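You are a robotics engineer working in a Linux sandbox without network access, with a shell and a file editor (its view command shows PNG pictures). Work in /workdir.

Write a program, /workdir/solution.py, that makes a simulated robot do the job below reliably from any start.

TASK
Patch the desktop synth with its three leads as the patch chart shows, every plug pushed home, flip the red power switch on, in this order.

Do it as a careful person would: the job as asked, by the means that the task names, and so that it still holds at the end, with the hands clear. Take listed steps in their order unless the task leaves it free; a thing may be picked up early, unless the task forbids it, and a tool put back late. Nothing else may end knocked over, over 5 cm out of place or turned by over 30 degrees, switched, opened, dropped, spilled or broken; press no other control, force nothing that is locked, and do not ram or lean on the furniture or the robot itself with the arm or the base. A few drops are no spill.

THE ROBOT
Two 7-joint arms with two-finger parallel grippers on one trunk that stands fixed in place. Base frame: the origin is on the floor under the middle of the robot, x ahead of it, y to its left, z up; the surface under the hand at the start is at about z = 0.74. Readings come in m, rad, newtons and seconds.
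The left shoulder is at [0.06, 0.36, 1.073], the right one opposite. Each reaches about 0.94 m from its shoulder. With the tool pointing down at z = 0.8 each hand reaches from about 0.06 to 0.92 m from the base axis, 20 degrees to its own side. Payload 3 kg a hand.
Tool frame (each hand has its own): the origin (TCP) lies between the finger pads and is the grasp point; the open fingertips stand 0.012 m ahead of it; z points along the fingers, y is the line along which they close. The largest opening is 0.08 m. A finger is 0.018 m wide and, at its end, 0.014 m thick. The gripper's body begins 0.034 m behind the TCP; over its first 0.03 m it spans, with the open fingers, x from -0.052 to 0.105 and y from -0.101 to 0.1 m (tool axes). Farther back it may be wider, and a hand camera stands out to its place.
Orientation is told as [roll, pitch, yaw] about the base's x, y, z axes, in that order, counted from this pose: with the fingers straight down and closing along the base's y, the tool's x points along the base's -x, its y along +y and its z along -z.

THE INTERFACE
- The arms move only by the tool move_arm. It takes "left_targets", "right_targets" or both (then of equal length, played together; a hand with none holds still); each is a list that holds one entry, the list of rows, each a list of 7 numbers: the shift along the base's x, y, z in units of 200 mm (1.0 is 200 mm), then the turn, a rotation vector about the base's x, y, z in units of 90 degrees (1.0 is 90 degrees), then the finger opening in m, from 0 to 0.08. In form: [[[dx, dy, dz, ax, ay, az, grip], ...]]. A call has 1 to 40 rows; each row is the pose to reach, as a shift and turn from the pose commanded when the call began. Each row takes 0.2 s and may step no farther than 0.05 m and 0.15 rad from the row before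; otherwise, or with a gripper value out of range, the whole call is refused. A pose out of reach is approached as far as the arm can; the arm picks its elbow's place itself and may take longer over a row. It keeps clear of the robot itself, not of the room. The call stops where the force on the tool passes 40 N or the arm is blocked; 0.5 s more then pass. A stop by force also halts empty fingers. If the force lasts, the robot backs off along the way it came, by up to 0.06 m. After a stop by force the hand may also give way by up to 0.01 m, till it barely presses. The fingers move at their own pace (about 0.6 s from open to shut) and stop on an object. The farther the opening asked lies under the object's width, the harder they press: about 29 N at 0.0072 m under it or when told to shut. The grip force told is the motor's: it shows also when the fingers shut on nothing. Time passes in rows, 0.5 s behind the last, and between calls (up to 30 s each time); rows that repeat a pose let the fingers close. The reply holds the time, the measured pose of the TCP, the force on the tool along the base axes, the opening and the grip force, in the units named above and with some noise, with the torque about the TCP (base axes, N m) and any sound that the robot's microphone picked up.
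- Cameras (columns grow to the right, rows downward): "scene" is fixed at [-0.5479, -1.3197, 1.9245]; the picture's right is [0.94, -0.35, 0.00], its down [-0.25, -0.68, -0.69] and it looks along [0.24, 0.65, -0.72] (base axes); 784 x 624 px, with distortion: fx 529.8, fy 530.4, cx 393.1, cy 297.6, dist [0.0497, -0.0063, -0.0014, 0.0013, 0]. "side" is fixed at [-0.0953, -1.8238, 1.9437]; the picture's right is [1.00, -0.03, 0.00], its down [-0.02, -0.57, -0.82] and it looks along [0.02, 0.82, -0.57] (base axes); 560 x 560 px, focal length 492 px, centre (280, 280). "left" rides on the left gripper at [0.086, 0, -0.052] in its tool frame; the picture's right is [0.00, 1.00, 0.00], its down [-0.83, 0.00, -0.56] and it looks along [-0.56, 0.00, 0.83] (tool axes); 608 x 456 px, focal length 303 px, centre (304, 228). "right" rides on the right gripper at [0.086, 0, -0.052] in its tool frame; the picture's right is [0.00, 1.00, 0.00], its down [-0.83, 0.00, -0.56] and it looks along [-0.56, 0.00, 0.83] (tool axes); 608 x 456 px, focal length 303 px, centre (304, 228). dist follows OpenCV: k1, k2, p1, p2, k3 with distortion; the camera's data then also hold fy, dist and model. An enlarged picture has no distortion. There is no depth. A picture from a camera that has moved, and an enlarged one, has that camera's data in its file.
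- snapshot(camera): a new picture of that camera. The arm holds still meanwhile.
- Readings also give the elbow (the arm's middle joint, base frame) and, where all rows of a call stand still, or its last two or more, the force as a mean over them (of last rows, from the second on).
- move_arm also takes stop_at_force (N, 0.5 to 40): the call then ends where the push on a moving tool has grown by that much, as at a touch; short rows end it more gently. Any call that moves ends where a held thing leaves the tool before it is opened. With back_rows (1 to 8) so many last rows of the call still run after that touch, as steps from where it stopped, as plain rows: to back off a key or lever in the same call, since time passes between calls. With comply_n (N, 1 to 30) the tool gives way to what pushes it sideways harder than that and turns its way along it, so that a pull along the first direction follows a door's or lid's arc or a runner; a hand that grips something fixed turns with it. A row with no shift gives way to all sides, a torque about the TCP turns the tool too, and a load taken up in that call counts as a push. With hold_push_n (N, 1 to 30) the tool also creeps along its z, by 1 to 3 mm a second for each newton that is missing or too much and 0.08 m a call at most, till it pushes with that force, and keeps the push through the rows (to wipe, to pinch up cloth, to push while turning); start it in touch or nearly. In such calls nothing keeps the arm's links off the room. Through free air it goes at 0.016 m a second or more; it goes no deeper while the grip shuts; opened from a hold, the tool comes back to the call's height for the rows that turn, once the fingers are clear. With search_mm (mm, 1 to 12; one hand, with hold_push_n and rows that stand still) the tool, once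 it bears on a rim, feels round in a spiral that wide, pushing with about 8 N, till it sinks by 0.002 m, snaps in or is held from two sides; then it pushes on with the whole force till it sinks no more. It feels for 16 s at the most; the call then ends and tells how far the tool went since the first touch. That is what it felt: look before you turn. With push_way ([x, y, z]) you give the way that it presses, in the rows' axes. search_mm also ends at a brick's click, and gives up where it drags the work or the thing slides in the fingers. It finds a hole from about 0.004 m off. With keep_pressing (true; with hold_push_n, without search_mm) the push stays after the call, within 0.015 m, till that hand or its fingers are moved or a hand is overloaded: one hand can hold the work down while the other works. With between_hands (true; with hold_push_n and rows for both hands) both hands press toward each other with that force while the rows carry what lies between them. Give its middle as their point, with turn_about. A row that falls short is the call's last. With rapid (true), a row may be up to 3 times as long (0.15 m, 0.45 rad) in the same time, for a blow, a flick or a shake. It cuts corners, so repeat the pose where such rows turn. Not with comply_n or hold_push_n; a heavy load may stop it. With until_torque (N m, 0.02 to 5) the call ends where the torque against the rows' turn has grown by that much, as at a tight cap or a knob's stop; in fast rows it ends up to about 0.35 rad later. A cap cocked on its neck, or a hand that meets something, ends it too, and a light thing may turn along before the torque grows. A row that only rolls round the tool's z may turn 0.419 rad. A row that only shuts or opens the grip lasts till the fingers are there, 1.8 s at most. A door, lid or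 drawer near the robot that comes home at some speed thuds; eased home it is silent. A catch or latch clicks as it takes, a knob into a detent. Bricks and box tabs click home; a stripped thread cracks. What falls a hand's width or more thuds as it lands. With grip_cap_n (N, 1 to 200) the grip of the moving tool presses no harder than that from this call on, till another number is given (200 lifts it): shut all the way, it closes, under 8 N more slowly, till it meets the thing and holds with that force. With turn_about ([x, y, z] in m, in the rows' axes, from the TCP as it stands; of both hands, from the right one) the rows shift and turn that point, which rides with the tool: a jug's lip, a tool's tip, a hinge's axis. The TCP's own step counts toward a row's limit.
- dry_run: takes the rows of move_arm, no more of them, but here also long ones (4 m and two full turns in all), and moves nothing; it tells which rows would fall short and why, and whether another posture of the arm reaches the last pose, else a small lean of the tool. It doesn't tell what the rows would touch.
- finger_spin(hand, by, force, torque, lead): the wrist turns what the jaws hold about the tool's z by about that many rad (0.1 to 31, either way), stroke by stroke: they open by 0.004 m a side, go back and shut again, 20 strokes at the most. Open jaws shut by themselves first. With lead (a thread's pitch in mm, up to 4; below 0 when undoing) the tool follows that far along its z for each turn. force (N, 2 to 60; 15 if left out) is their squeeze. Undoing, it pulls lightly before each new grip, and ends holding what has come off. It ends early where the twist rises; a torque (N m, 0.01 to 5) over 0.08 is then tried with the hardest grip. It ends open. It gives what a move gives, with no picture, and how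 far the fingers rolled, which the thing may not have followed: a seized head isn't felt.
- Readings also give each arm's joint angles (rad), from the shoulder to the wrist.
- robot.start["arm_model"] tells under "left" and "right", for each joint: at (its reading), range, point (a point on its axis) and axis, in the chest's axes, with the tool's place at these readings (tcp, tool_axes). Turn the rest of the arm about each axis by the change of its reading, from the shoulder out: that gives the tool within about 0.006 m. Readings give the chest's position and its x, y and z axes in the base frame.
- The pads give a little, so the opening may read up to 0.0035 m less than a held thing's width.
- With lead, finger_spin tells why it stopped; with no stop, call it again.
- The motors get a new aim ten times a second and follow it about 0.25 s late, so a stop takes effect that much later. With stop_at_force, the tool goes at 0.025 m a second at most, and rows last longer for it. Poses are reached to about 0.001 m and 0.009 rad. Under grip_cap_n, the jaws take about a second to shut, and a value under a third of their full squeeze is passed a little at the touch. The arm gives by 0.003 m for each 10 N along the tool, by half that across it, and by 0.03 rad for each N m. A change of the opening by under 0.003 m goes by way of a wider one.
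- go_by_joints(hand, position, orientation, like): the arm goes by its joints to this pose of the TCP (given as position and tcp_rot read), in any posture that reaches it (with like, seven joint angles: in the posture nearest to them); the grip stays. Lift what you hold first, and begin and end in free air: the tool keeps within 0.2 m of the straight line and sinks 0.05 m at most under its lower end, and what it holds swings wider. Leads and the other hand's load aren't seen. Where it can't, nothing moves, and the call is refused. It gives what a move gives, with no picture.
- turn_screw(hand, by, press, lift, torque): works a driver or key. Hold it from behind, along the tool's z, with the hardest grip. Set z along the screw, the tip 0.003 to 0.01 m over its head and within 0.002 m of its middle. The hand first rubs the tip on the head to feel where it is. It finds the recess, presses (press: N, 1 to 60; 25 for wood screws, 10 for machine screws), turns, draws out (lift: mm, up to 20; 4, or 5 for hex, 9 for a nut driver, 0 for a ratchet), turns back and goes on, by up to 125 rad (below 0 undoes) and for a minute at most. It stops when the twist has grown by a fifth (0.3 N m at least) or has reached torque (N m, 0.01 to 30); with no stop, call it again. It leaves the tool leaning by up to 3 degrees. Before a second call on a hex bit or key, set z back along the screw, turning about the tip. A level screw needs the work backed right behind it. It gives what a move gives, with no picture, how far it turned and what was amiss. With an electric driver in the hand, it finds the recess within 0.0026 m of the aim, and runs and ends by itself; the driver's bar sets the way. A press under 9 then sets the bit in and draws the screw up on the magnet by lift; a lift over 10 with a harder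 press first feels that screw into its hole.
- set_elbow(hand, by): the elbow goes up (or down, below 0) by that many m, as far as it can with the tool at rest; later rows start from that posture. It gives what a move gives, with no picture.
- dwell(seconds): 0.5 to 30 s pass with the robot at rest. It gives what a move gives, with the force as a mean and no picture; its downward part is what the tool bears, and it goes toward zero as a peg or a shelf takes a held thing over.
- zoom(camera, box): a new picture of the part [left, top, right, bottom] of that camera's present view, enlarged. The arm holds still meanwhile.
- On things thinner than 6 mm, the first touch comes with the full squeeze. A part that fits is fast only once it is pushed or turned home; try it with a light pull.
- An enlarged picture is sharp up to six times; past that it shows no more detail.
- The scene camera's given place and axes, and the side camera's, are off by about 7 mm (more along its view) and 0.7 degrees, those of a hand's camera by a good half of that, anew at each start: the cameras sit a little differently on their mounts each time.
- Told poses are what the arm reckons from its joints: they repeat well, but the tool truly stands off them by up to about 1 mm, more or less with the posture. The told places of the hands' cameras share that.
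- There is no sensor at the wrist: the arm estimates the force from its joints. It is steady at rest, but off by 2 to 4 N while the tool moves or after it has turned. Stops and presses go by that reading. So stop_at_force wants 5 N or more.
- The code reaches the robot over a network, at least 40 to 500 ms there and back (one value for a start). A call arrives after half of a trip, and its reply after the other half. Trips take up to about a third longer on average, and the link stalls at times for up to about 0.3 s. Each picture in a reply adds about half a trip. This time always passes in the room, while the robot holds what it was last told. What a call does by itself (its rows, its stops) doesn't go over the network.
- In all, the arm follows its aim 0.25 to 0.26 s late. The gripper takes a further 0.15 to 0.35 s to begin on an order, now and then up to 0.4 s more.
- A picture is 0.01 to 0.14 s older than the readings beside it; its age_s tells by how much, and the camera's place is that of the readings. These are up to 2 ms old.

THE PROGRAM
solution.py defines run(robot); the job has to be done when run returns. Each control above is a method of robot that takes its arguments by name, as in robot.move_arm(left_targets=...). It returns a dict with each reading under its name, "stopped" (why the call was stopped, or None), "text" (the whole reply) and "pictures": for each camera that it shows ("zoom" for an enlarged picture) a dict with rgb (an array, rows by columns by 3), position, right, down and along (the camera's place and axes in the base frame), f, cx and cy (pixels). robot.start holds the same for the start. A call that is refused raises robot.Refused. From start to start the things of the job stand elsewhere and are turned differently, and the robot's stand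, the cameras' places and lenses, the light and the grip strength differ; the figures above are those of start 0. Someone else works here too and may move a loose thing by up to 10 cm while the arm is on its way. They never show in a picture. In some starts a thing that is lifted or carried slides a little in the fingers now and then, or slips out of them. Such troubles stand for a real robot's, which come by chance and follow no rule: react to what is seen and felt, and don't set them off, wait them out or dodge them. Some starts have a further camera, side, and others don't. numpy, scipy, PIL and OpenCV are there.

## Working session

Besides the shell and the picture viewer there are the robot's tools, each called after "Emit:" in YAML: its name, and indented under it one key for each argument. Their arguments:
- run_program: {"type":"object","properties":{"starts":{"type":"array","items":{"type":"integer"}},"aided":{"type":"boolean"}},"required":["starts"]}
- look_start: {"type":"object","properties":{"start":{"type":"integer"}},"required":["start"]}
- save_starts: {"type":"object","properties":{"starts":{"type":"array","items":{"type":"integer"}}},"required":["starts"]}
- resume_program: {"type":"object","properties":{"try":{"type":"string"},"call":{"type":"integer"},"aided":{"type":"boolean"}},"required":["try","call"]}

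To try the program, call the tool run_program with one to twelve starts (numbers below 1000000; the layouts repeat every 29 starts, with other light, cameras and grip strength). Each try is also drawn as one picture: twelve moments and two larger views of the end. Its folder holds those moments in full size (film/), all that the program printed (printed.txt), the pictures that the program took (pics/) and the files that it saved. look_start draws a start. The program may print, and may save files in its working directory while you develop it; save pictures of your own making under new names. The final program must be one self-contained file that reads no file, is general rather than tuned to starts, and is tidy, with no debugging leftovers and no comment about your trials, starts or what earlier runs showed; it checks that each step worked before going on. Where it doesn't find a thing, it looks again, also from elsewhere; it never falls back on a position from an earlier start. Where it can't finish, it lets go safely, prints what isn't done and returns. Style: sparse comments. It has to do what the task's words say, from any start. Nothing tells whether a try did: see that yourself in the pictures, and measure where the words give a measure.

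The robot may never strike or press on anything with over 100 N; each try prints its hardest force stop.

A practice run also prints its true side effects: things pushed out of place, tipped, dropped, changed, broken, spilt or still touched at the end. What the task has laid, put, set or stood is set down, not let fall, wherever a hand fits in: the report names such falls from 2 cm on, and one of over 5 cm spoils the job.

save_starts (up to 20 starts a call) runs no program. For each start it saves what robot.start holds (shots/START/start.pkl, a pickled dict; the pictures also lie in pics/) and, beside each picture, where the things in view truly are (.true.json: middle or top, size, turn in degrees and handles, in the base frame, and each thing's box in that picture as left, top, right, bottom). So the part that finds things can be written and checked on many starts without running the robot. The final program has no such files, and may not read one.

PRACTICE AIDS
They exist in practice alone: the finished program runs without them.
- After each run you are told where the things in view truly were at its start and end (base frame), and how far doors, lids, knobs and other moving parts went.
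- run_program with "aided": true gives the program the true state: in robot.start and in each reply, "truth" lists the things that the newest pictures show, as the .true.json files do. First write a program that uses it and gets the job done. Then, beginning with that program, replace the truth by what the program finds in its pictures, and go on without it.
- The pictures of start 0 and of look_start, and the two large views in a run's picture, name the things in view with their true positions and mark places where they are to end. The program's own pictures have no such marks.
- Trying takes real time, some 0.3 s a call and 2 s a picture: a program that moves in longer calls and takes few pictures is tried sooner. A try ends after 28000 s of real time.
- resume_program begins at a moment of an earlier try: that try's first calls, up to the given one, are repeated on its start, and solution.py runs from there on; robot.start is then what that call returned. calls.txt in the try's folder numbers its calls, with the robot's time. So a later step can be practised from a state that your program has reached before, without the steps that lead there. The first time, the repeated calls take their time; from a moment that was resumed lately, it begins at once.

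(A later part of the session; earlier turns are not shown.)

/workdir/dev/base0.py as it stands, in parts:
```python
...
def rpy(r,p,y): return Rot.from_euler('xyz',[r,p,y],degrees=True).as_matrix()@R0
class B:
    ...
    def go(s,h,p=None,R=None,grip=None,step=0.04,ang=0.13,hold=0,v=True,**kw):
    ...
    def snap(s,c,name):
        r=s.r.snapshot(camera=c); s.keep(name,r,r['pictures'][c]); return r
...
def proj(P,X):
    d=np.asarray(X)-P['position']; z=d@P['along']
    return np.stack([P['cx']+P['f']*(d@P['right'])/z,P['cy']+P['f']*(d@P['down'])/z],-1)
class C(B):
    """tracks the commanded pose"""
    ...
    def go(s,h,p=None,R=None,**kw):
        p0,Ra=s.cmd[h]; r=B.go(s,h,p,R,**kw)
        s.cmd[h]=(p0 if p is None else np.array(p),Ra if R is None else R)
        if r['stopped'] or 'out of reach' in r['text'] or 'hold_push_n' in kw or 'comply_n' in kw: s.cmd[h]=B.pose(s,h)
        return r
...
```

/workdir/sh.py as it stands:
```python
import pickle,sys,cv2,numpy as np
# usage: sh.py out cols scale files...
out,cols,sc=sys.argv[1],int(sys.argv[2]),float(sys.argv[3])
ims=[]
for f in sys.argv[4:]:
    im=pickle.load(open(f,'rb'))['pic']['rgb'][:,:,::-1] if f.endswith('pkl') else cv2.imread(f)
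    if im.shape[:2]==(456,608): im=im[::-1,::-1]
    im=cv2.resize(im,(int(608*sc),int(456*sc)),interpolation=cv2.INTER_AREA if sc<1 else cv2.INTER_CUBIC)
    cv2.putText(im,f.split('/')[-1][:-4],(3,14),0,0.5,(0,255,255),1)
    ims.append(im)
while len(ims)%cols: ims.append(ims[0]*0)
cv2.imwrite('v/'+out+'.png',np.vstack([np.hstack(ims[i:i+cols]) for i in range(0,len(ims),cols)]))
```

Emit:
resume_program:
  try: "003_start0"
  call: 32
  aided: true

```text
start 0: the program ran to its end; ended at 65 s after 27 calls; force stops 0; side effects: desk synth is still touched; green synth plug a is still touched; picture: runs/004_start0/film.png
truly, at the start (base frame, m): yellow synth lead middle [0.572, -0.215, 0.743]; yellow synth plug middle [0.688, -0.187, 0.747], turned -87.0 degrees; yellow synth plug middle [0.69, -0.229, 0.747], turned -87.0 degrees; green synth lead middle [0.546, -0.068, 0.743]; green synth plug middle [0.557, 0.05, 0.747], turned -16.0 degrees; green synth plug middle [0.598, 0.039, 0.747], turned -16.0 degrees; purple synth lead middle [0.606, 0.281, 0.743]; purple synth plug middle [0.721, 0.312, 0.747], turned -85.0 degrees; purple synth plug middle [0.725, 0.27, 0.747], turned -85.0 degrees; red power switch middle [0.72, -0.063, 0.856], turned to -14.0 degrees (shut -14.0, open 14.0); thumb nut middle [0.656, -0.437, 0.892], turned -90.0 degrees; valve guard middle [0.656, -0.505, 0.859], turned -90.0 degrees; desktop synth cutoff knob middle [0.746, -0.008, 0.86], turned to 75.0 degrees (shut -140.0, open 140.0)
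truly, at the end (base frame, m): yellow synth lead middle [0.572, -0.215, 0.743]; yellow synth plug middle [0.688, -0.187, 0.747], turned -87.0 degrees; yellow synth plug middle [0.69, -0.229, 0.747], turned -87.0 degrees; green synth lead middle [0.548, 0.078, 0.751]; green synth plug middle [0.676, 0.082, 0.774], turned -91.0 degrees; green synth plug middle [0.645, 0.022, 0.747], turned -102.0 degrees; purple synth lead middle [0.606, 0.281, 0.743]; purple synth plug middle [0.721, 0.312, 0.747], turned -85.0 degrees; purple synth plug middle [0.725, 0.27, 0.747], turned -85.0 degrees; red power switch middle [0.721, -0.062, 0.856], turned to -14.0 degrees (shut -14.0, open 14.0); desktop synth middle [0.743, 0.045, 0.797], turned -92.0 degrees; desktop synth speed knob middle [0.751, 0.1, 0.86], turned to 40.0 degrees (shut -140.0, open 140.0); desktop synth volume knob middle [0.749, 0.045, 0.86], turned to -60.0 degrees (shut -140.0, open 140.0); desktop synth tune knob middle [0.753, 0.155, 0.86], turned to -20.0 degrees (shut -140.0, open 140.0); desktop synth cutoff knob middle [0.747, -0.007, 0.86], turned to 75.0 degrees (shut -140.0, open 140.0); patch chart middle [0.967, 0.052, 0.873], turned -89.0 degrees
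truly, parts that move: red power switch turns from -14 (shut) to 14 (open) degrees: -14 at the start, -14 to -14 on the way, -14 at the end; desktop synth cutoff knob turns from -140 (shut) to 140 (open) degrees: 75 at the start, 75 to 75 on the way, 75 at the end; desktop synth volume knob turns from -140 (shut) to 140 (open) degrees: -60 at the start, -60 to -60 on the way, -60 at the end; desktop synth speed knob turns from -140 (shut) to 140 (open) degrees: 40 at the start, 40 to 40 on the way, 40 at the end; desktop synth tune knob turns from -140 (shut) to 140 (open) degrees: -20 at the start, -20 to -20 on the way, -20 at the end
t [0.626, 0.0801, 0.785] [ -0.3 -28.   -0.9] F [0.9, 0.7, -1.4] T [-0.05, 0.06, 0.05] w 0.0126 28.9 stop None []
t 48.1 right want [0.629  0.0807 0.785 ] at [0.629, 0.0806, 0.7844] [ -0.3 -27.9  -0.8] F [0.2, 0.9, -1.0] T [-0.11, -0.02, 0.17] w 0.0126 29.6 stop None []
t 49.4 right want [0.632  0.0806 0.785 ] at [0.6306, 0.0814, 0.7838] [ -0.4 -27.7  -0.6] F [-3.3, 0.9, -3.6] T [-0.08, 0.23, 0.24] w 0.0126 28.9 stop None []
t 50.8 right want [0.635  0.0806 0.785 ] at [0.6348, 0.081, 0.7837] [ -0.3 -27.7  -0.5] F [-0.2, 2.5, -4.0] T [0.17, 0.26, 0.15] w 0.0126 28.8 stop None []
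t 52.2 right want [0.638  0.0805 0.785 ] at [0.6373, 0.0809, 0.7841] [ -0.3 -27.7  -0.5] F [-0.7, 3.4, -3.8] T [-0.13, 0.18, 0.17] w 0.0126 29.3 stop None []
t 53.6 right want [0.641  0.0805 0.785 ] at [0.6396, 0.0809, 0.7841] [ -0.3 -27.7  -0.6] F [-2.4, 2.3, -3.9] T [-0.04, 0.18, 0.27] w 0.0126 28.8 stop None []
t 55.0 right want [0.644  0.0804 0.785 ] at [0.6431, 0.0808, 0.7839] [ -0.3 -27.7  -0.7] F [-1.8, 2.1, -3.7] T [-0.35, 0.15, 0.27] w 0.0126 28.8 stop None []
t 56.3 right want [0.647  0.0803 0.785 ] at [0.6454, 0.0809, 0.7837] [ -0.3 -27.7  -0.6] F [-3.3, 2.5, -3.1] T [-0.23, 0.1, 0.17] w 0.0126 28.8 stop None []
t 57.7 right want [0.65   0.0803 0.785 ] at [0.6469, 0.0808, 0.7839] [ -0.3 -27.7  -0.6] F [-7.8, 1.8, -2.2] T [-0.12, 0.18, 0.13] w 0.0126 28.6 stop None []
t 59.1 right want [0.653  0.0802 0.785 ] at [0.6504, 0.0808, 0.7842] [ -0.3 -27.6  -0.7] F [-7.3, 1.0, -2.7] T [0.05, 0.15, 0.03] w 0.0126 28.7 stop None []
t 60.5 right want [0.656  0.0802 0.785 ] at [0.6532, 0.081, 0.7839] [ -0.4 -27.6  -0.7] F [-7.4, 1.6, -1.6] T [0.11, 0.32, 0.11] w 0.0126 28.8 stop None []
t 61.8 right want [0.659  0.0801 0.785 ] at [0.6557, 0.0809, 0.7841] [ -0.4 -27.6  -0.7] F [-7.5, 1.2, -1.8] T [0.13, 0.3, -0.01] w 0.0126 29.3 stop None []
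t 63.2 right want [0.662  0.0801 0.785 ] at [0.6569, 0.081, 0.7839] [ -0.4 -28.   -0.9] F [-12.6, 1.0, -1.5] T [-0.16, -0.08, -0.2] w 0.0126 28.5 stop None []
    ['heard: snap']
t 64.6 right want [0.665 0.08  0.785] at [0.6603, 0.0824, 0.7842] [ -0.4 -28.7  -0.8] F [-11.6, 4.2, -2.3] T [-0.04, -0.51, -0.18] w 0.0123 29.5 stop None []
   T [([0.676, 0.082, 0.774], -91.0, 90, [0.766, 0.783]), ([0.645, 0.022, 0.747], -102.0, 90, [0.74, 0.753]), ([0.743, 0.045, 0.797], -92.0, 0, [0.74, 0.854])]
   T [([0.676, 0.082, 0.774], -91.0, 90, [0.766, 0.783]), ([0.645, 0.022, 0.747], -102.0, 90, [0.74, 0.753]), ([0.743, 0.045, 0.797], -92.0, 0, [0.74, 0.854])]
```

```bash
cd /workdir; R=$(ls -d runs/* | tail -1); cat $R/printed.txt | head -14; python3 sh.py a 2 1 $R/a{0,1,2,3}.pkl
```

```text
t 35.7 right want [0.6094 0.0802 0.7858] at [0.6095, 0.0801, 0.7859] [  0.2 -28.2  -1.1] F [0.6, 1.1, -0.9] T [-0.17, 0.0, -0.02] w 0.0126 28.8 stop None []
t 36.8 right want [0.6094 0.0802 0.7858] at [0.6095, 0.0801, 0.7859] [  0.2 -28.2  -1.1] F [0.6, 1.2, -0.9] T [-0.21, 0.1, -0.04] w 0.0126 28.9 stop None []
t 37.8 right want [0.6094 0.0802 0.7858] at [0.6095, 0.0801, 0.7859] [  0.2 -28.2  -1.1] F [0.6, 1.1, -0.9] T [-0.22, -0.04, -0.08] w 0.0126 29.0 stop None []
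t 40.5 left want [0.64 0.27 0.8 ] at [0.6405, 0.2697, 0.8011] [  0.1 -28.1 -85.3] F [0.3, -1.6, 0.9] T [-0.01, -0.11, -0.29] w 0.0801 0.0 stop None []
t 41.5 left want [0.64 0.27 0.8 ] at [0.6402, 0.2699, 0.8005] [  0.1 -28.  -85.2] F [-0.2, -1.3, -0.9] T [-0.06, -0.19, -0.25] w 0.0801 0.1 stop None []
t 42.6 left want [0.64 0.27 0.8 ] at [0.6402, 0.2699, 0.8005] [  0.1 -28.  -85.2] F [-0.4, -1.1, -0.3] T [-0.03, -0.19, -0.23] w 0.0801 0.0 stop None []
t 43.7 left want [0.64 0.27 0.8 ] at [0.6402, 0.2699, 0.8005] [  0.1 -28.  -85.2] F [-0.1, -0.3, -0.6] T [-0.12, -0.21, -0.27] w 0.0801 0.0 stop None []
   T [([0.625, 0.079, 0.776], -92.0, 92, [0.767, 0.785]), ([0.618, 0.035, 0.747], -93.0, 90, [0.74, 0.754]), ([0.741, 0.044, 0.797], -91.0, 0, [0.74, 0.854])]
t 45.0 right want [0.622  0.0808 0.785 ] at [0.6227, 0.0806, 0.7842] [ -0.3 -28.   -0.9] F [1.9, 0.4, -0.6] T [-0.01, -0.04, -0.03] w 0.0126 28.7 stop None []
   T [([0.638, 0.08, 0.775], -92.0, 91, [0.765, 0.784]), ([0.627, 0.031, 0.747], -96.0, 90, [0.74, 0.754]), ([0.741, 0.044, 0.797], -91.0, 0, [0.74, 0.854])]
t 46.7 right want [0.626  0.0807 0.785 ] at [0.626, 0.0801, 0.785] [ -0.3 -28.   -0.9] F [0.9, 0.7, -1.4] T [-0.05, 0.06, 0.05] w 0.0126 28.9 stop None []
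t 48.1 right want [0.629  0.0807 0.785 ] at [0.629, 0.0806, 0.7844] [ -0.3 -27.9  -0.8] F [0.2, 0.9, -1.0] T [-0.11, -0.02, 0.17] w 0.0126 29.6 stop None []
t 49.4 right want [0.632  0.0806 0.785 ] at [0.6306, 0.0814, 0.7838] [ -0.4 -27.7  -0.6] F [-3.3, 0.9, -3.6] T [-0.08, 0.23, 0.24] w 0.0126 28.9 stop None []
t 50.8 right want [0.635  0.0806 0.785 ] at [0.6348, 0.081, 0.7837] [ -0.3 -27.7  -0.5] F [-0.2, 2.5, -4.0] T [0.17, 0.26, 0.15] w 0.0126 28.8 stop None []
```

View /workdir/v/a.png

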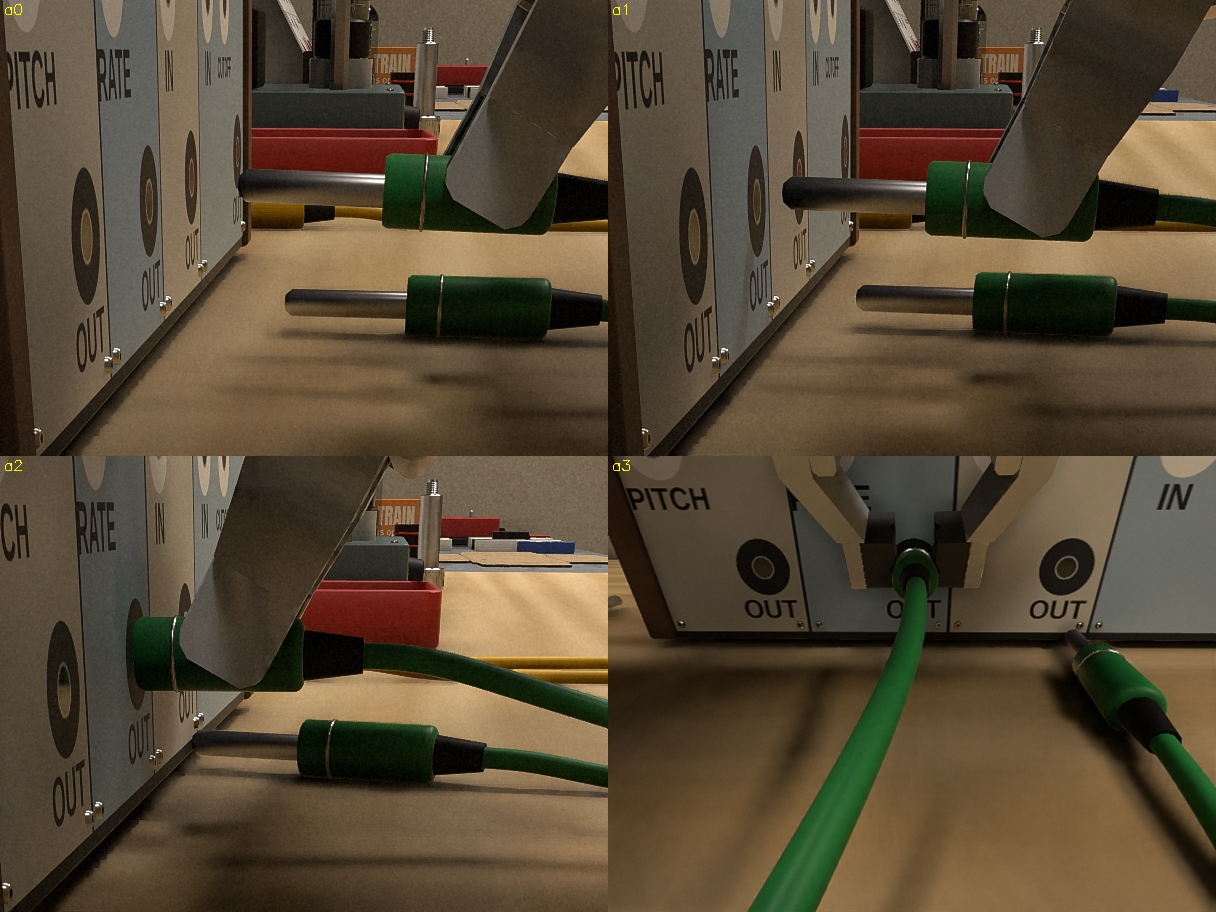

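```bash
cd /workdir; cat > dev/m3.py <<'E'
import sys,json; sys.path.insert(0,'dev')
from base0 import *
np.set_printoptions(precision=2,suppress=True,linewidth=200)
for s in range(15):
    d=pickle.load(open(f'shots/{s}/start.pkl','rb'))
    for h in('left','right'):
        P=d['pictures'][h]; im=P['rgb'].astype(np.float32); out={}
        def smp(X):
            u=proj(P,X).astype(np.float32)-.5
            v=cv2.remap(im,u[None,:,0],u[None,:,1],cv2.INTER_LINEAR,borderValue=(-1,-1,-1))[0]; v=v[v[:,0]>0]
            return np.median(v,0) if len(v) else None
        for t in json.load(open(f'shots/{s}/pics/000_{h}.true.json'))['things']:
            if 'plug' in t['name']:
                a=np.radians(t['yaw']+90); dd=np.array([np.cos(a),np.sin(a),0]); best=None
                for dx in np.arange(-.008,.0081,.002):
                  for dy in np.arange(-.008,.0081,.002):
                    c=smp(np.array(t['centre'])+[dx,dy,0]+np.linspace(-.02,0,7)[:,None]*dd)
                    if c is None: continue
                    l=np.log(c+6); sc={'y':min(l[0],l[1]+.3)-l[2],'g':l[1]-l[0],'p':l[2]-l[1]}[t['name'][0]]
                    if best is None or sc>best[0]: best=(sc,c)
                if best: out[t['name'][0]]=best[1]
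        g=np.random.rand(500,3)*[.3,.8,0]+[.45,-.4,.74]; out['T']=smp(g)
        print(s,h[0],' '.join(f"{k}:{out[k].astype(int)}{np.log((out[k][[0,2]]+6)/(out[k][1]+6))}" for k in 'Tygp' if k in out))
E
python3 dev/m3.py
```

```text
0 l T:[122  96  66][ 0.22 -0.35] y:[106  72   1][ 0.36 -2.41] g:[27 75 34][-0.88 -0.71] p:[28 11 37][0.69 0.92]
0 r T:[129 100  68][ 0.24 -0.36] y:[193 146  18][ 0.27 -1.82] g:[34 88 40][-0.86 -0.71] p:[78 41 98][0.57 0.78]
1 l T:[159 130  84][ 0.19 -0.41] y:[91 61  0][ 0.37 -2.29] g:[ 44 111  52][-0.85 -0.69] p:[74 38 93][0.6  0.82]
1 r T:[153 130  85][ 0.16 -0.4 ] y:[193 154  23][ 0.21 -1.7 ] g:[ 38 102  47][-0.88 -0.71] p:[69 38 89][0.53 0.77]
2 l T:[144 115  76][ 0.22 -0.38] y:[95 70 28][ 0.28 -0.81] g:[ 49 115  55][-0.78 -0.68] p:[100  53 124][0.58 0.79]
2 r T:[138 110  69][ 0.21 -0.43] y:[201 152  22][ 0.27 -1.7 ] g:[ 43 109  49][-0.85 -0.73] p:[84 45 98][0.56 0.7 ]
3 l T:[148 116  78][ 0.23 -0.37] y:[100  68   3][ 0.36 -2.01] g:[28 74 33][-0.85 -0.7 ] p:[ 78  39 100][0.63 0.86]
3 r T:[142 110  74][ 0.24 -0.37] y:[190 142  25][ 0.28 -1.56] g:[26 70 32][-0.84 -0.69] p:[17 14 14][0.17 0.01]
4 l T:[101  82  56][ 0.19 -0.34] y:[72 28 22][ 0.82 -0.19] g:[17 48 18][-0.84 -0.81] p:[65 33 82][0.6  0.82]
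4 r T:[115  85  56][ 0.28 -0.38] y:[178 135  11][ 0.26 -2.07] g:[19 60 23][-0.95 -0.82]
5 l T:[148 129  92][ 0.14 -0.32] y:[152 120  10][ 0.23 -2.02] g:[29 80 38][-0.89 -0.67] p:[ 99  57 142][0.5  0.85]
5 r T:[162 136  93][ 0.16 -0.36] y:[222 180  26][ 0.21 -1.74] g:[ 36 104  49][-0.97 -0.69] p:[ 75  39 100][0.57 0.85]
6 l T:[184 157 105][ 0.16 -0.38] y:[207 163  15][ 0.23 -2.05] g:[ 51 124  57][-0.83 -0.73] p:[108  61 146][0.53 0.81]
6 r T:[198 160 106][ 0.21 -0.39] y:[254 205  27][ 0.21 -1.83] g:[ 51 128  60][-0.86 -0.7 ] p:[109  56 139][0.61 0.85]
7 l T:[130 100  63][ 0.25 -0.42] y:[97 64  2][ 0.38 -2.13] g:[31 79 33][-0.82 -0.78] p:[70 34 79][0.63 0.75]
7 r T:[153 118  73][ 0.25 -0.45] y:[206 153  15][ 0.28 -1.99] g:[37 92 40][-0.81 -0.75] p:[ 98  53 111][0.57 0.68]
8 l T:[162 128  85][ 0.23 -0.39] y:[130  91  12][ 0.34 -1.66] g:[28 74 32][-0.85 -0.74] p:[ 99  51 123][0.6  0.81]
8 r T:[159 125  86][ 0.23 -0.35] y:[206 155  30][ 0.27 -1.48] g:[34 90 41][-0.88 -0.71] p:[41 38 41][0.06 0.06]
9 l T:[116  90  62][ 0.24 -0.34] y:[134  97  20][ 0.31 -1.34] g:[26 72 31][-0.87 -0.72] p:[ 79  40 103][0.6  0.85]
9 r T:[112  85  59][ 0.25 -0.34] y:[118  85  10][ 0.32 -1.71] g:[25 67 29][-0.84 -0.72] p:[72 36 93][0.61 0.85]
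10 l T:[149 122  83][ 0.2  -0.36] y:[129  92   5][ 0.32 -2.16] g:[36 92 42][-0.83 -0.72] p:[ 99  53 128][0.57 0.81]
10 r T:[143 114  73][ 0.22 -0.41] y:[188 143  14][ 0.27 -1.98] g:[37 95 45][-0.84 -0.68] p:[63 30 74][0.63 0.79]
11 l T:[119  99  68][ 0.17 -0.35] y:[118  83   2][ 0.32 -2.36] g:[19 58 24][-0.92 -0.74] p:[75 40 96][0.57 0.8 ]
11 r T:[121  91  59][ 0.28 -0.39] y:[197 143  12][ 0.31 -2.09] g:[17 52 17][-0.91 -0.92]
12 l T:[148 119  76][ 0.2  -0.43] y:[109  75   1][ 0.35 -2.45] g:[35 93 41][-0.88 -0.74] p:[68 35 85][0.6  0.79]
12 r T:[143 115  72][ 0.21 -0.44] y:[187 146  13][ 0.24 -2.04] g:[35 98 43][-0.92 -0.74] p:[109  96  72][ 0.12 -0.26]
13 l T:[126  99  64][ 0.23 -0.4 ] y:[125  84   1][ 0.37 -2.43] g:[37 87 38][-0.77 -0.75] p:[ 88  43 103][0.65 0.79]
13 r T:[129 101  68][ 0.23 -0.37] y:[180 140  14][ 0.24 -1.98] g:[31 86 38][-0.91 -0.72] p:[ 82  41 103][0.62 0.84]
14 l T:[145 115  79][ 0.22 -0.35] y:[112  75   0][ 0.38 -2.49] g:[26 71 30][-0.87 -0.76] p:[65 31 78][0.65 0.8 ]
14 r T:[166 127  80][ 0.25 -0.44] y:[210 156  17][ 0.29 -1.92] g:[36 95 40][-0.87 -0.79] p:[83 40 95][0.65 0.78]
```

```bash
cd /workdir; cat > dev/e4.py <<'E'
def run(robot):
    b=C(robot)
    T=robot.start['truth']
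    sw=[t for t in T if 'switch' in t['name']][0]
    yaw=np.degrees(np.arctan2(-sw['axis'][0],sw['axis'][1]))
    A=Rot.from_euler('z',yaw,degrees=True).as_matrix()
    o=np.array(sw['pivot'])-A@[0.041,-0.107,0.114]
    W=lambda *x:o+A@x
    S={'left':1,'right':-1}
    for h in S: b.go(h,[0.56,0.22*S[h],1.12],rpy(0,10,0),hold=2)
    for h in S: b.snap(h,'ov_'+h)
    b.go('right',[0.45,-0.40,1.05],rpy(0,0,0))
    for h in S:
        s=S[h]
        if h=='left':
            b.go(h,W(-0.05,0,0.36),rpy(0,-25,yaw),hold=1); b.snap(h,'chart')
        for i,(p,r) in enumerate([((-0.05,0,0.16),(0,0,0)),((-0.07,0.09*s,0.14),(0,-25,-35*s)),((-0.07,0,0.08),(0,-30,0))]):
            b.go(h,W(*p),rpy(r[0],r[1],r[2]+yaw),hold=3); r=b.snap(h,f'cal_{h}{i}')
        for col in (['purple'] if h=='left' else ['green','yellow']):
            ps=[t for t in T if t['name']==col+' synth plug']
            c=np.mean([t['centre'] for t in ps],0); a=ps[0]['yaw']+90
            if col!='yellow': b.go(h,W(-0.09,0,0.2),rpy(0,-10,yaw))
            b.go(h,c+[-0.03,0,0.14],rpy(0,0,0 if col=='green' else a),hold=2); b.snap(h,'plug_'+col)
        if h=='left': b.go(h,[0.45,0.40*s,1.05],rpy(0,0,0))
E
cat dev/base0.py dev/e4.py > solution.py
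```

```text
(no output)
```

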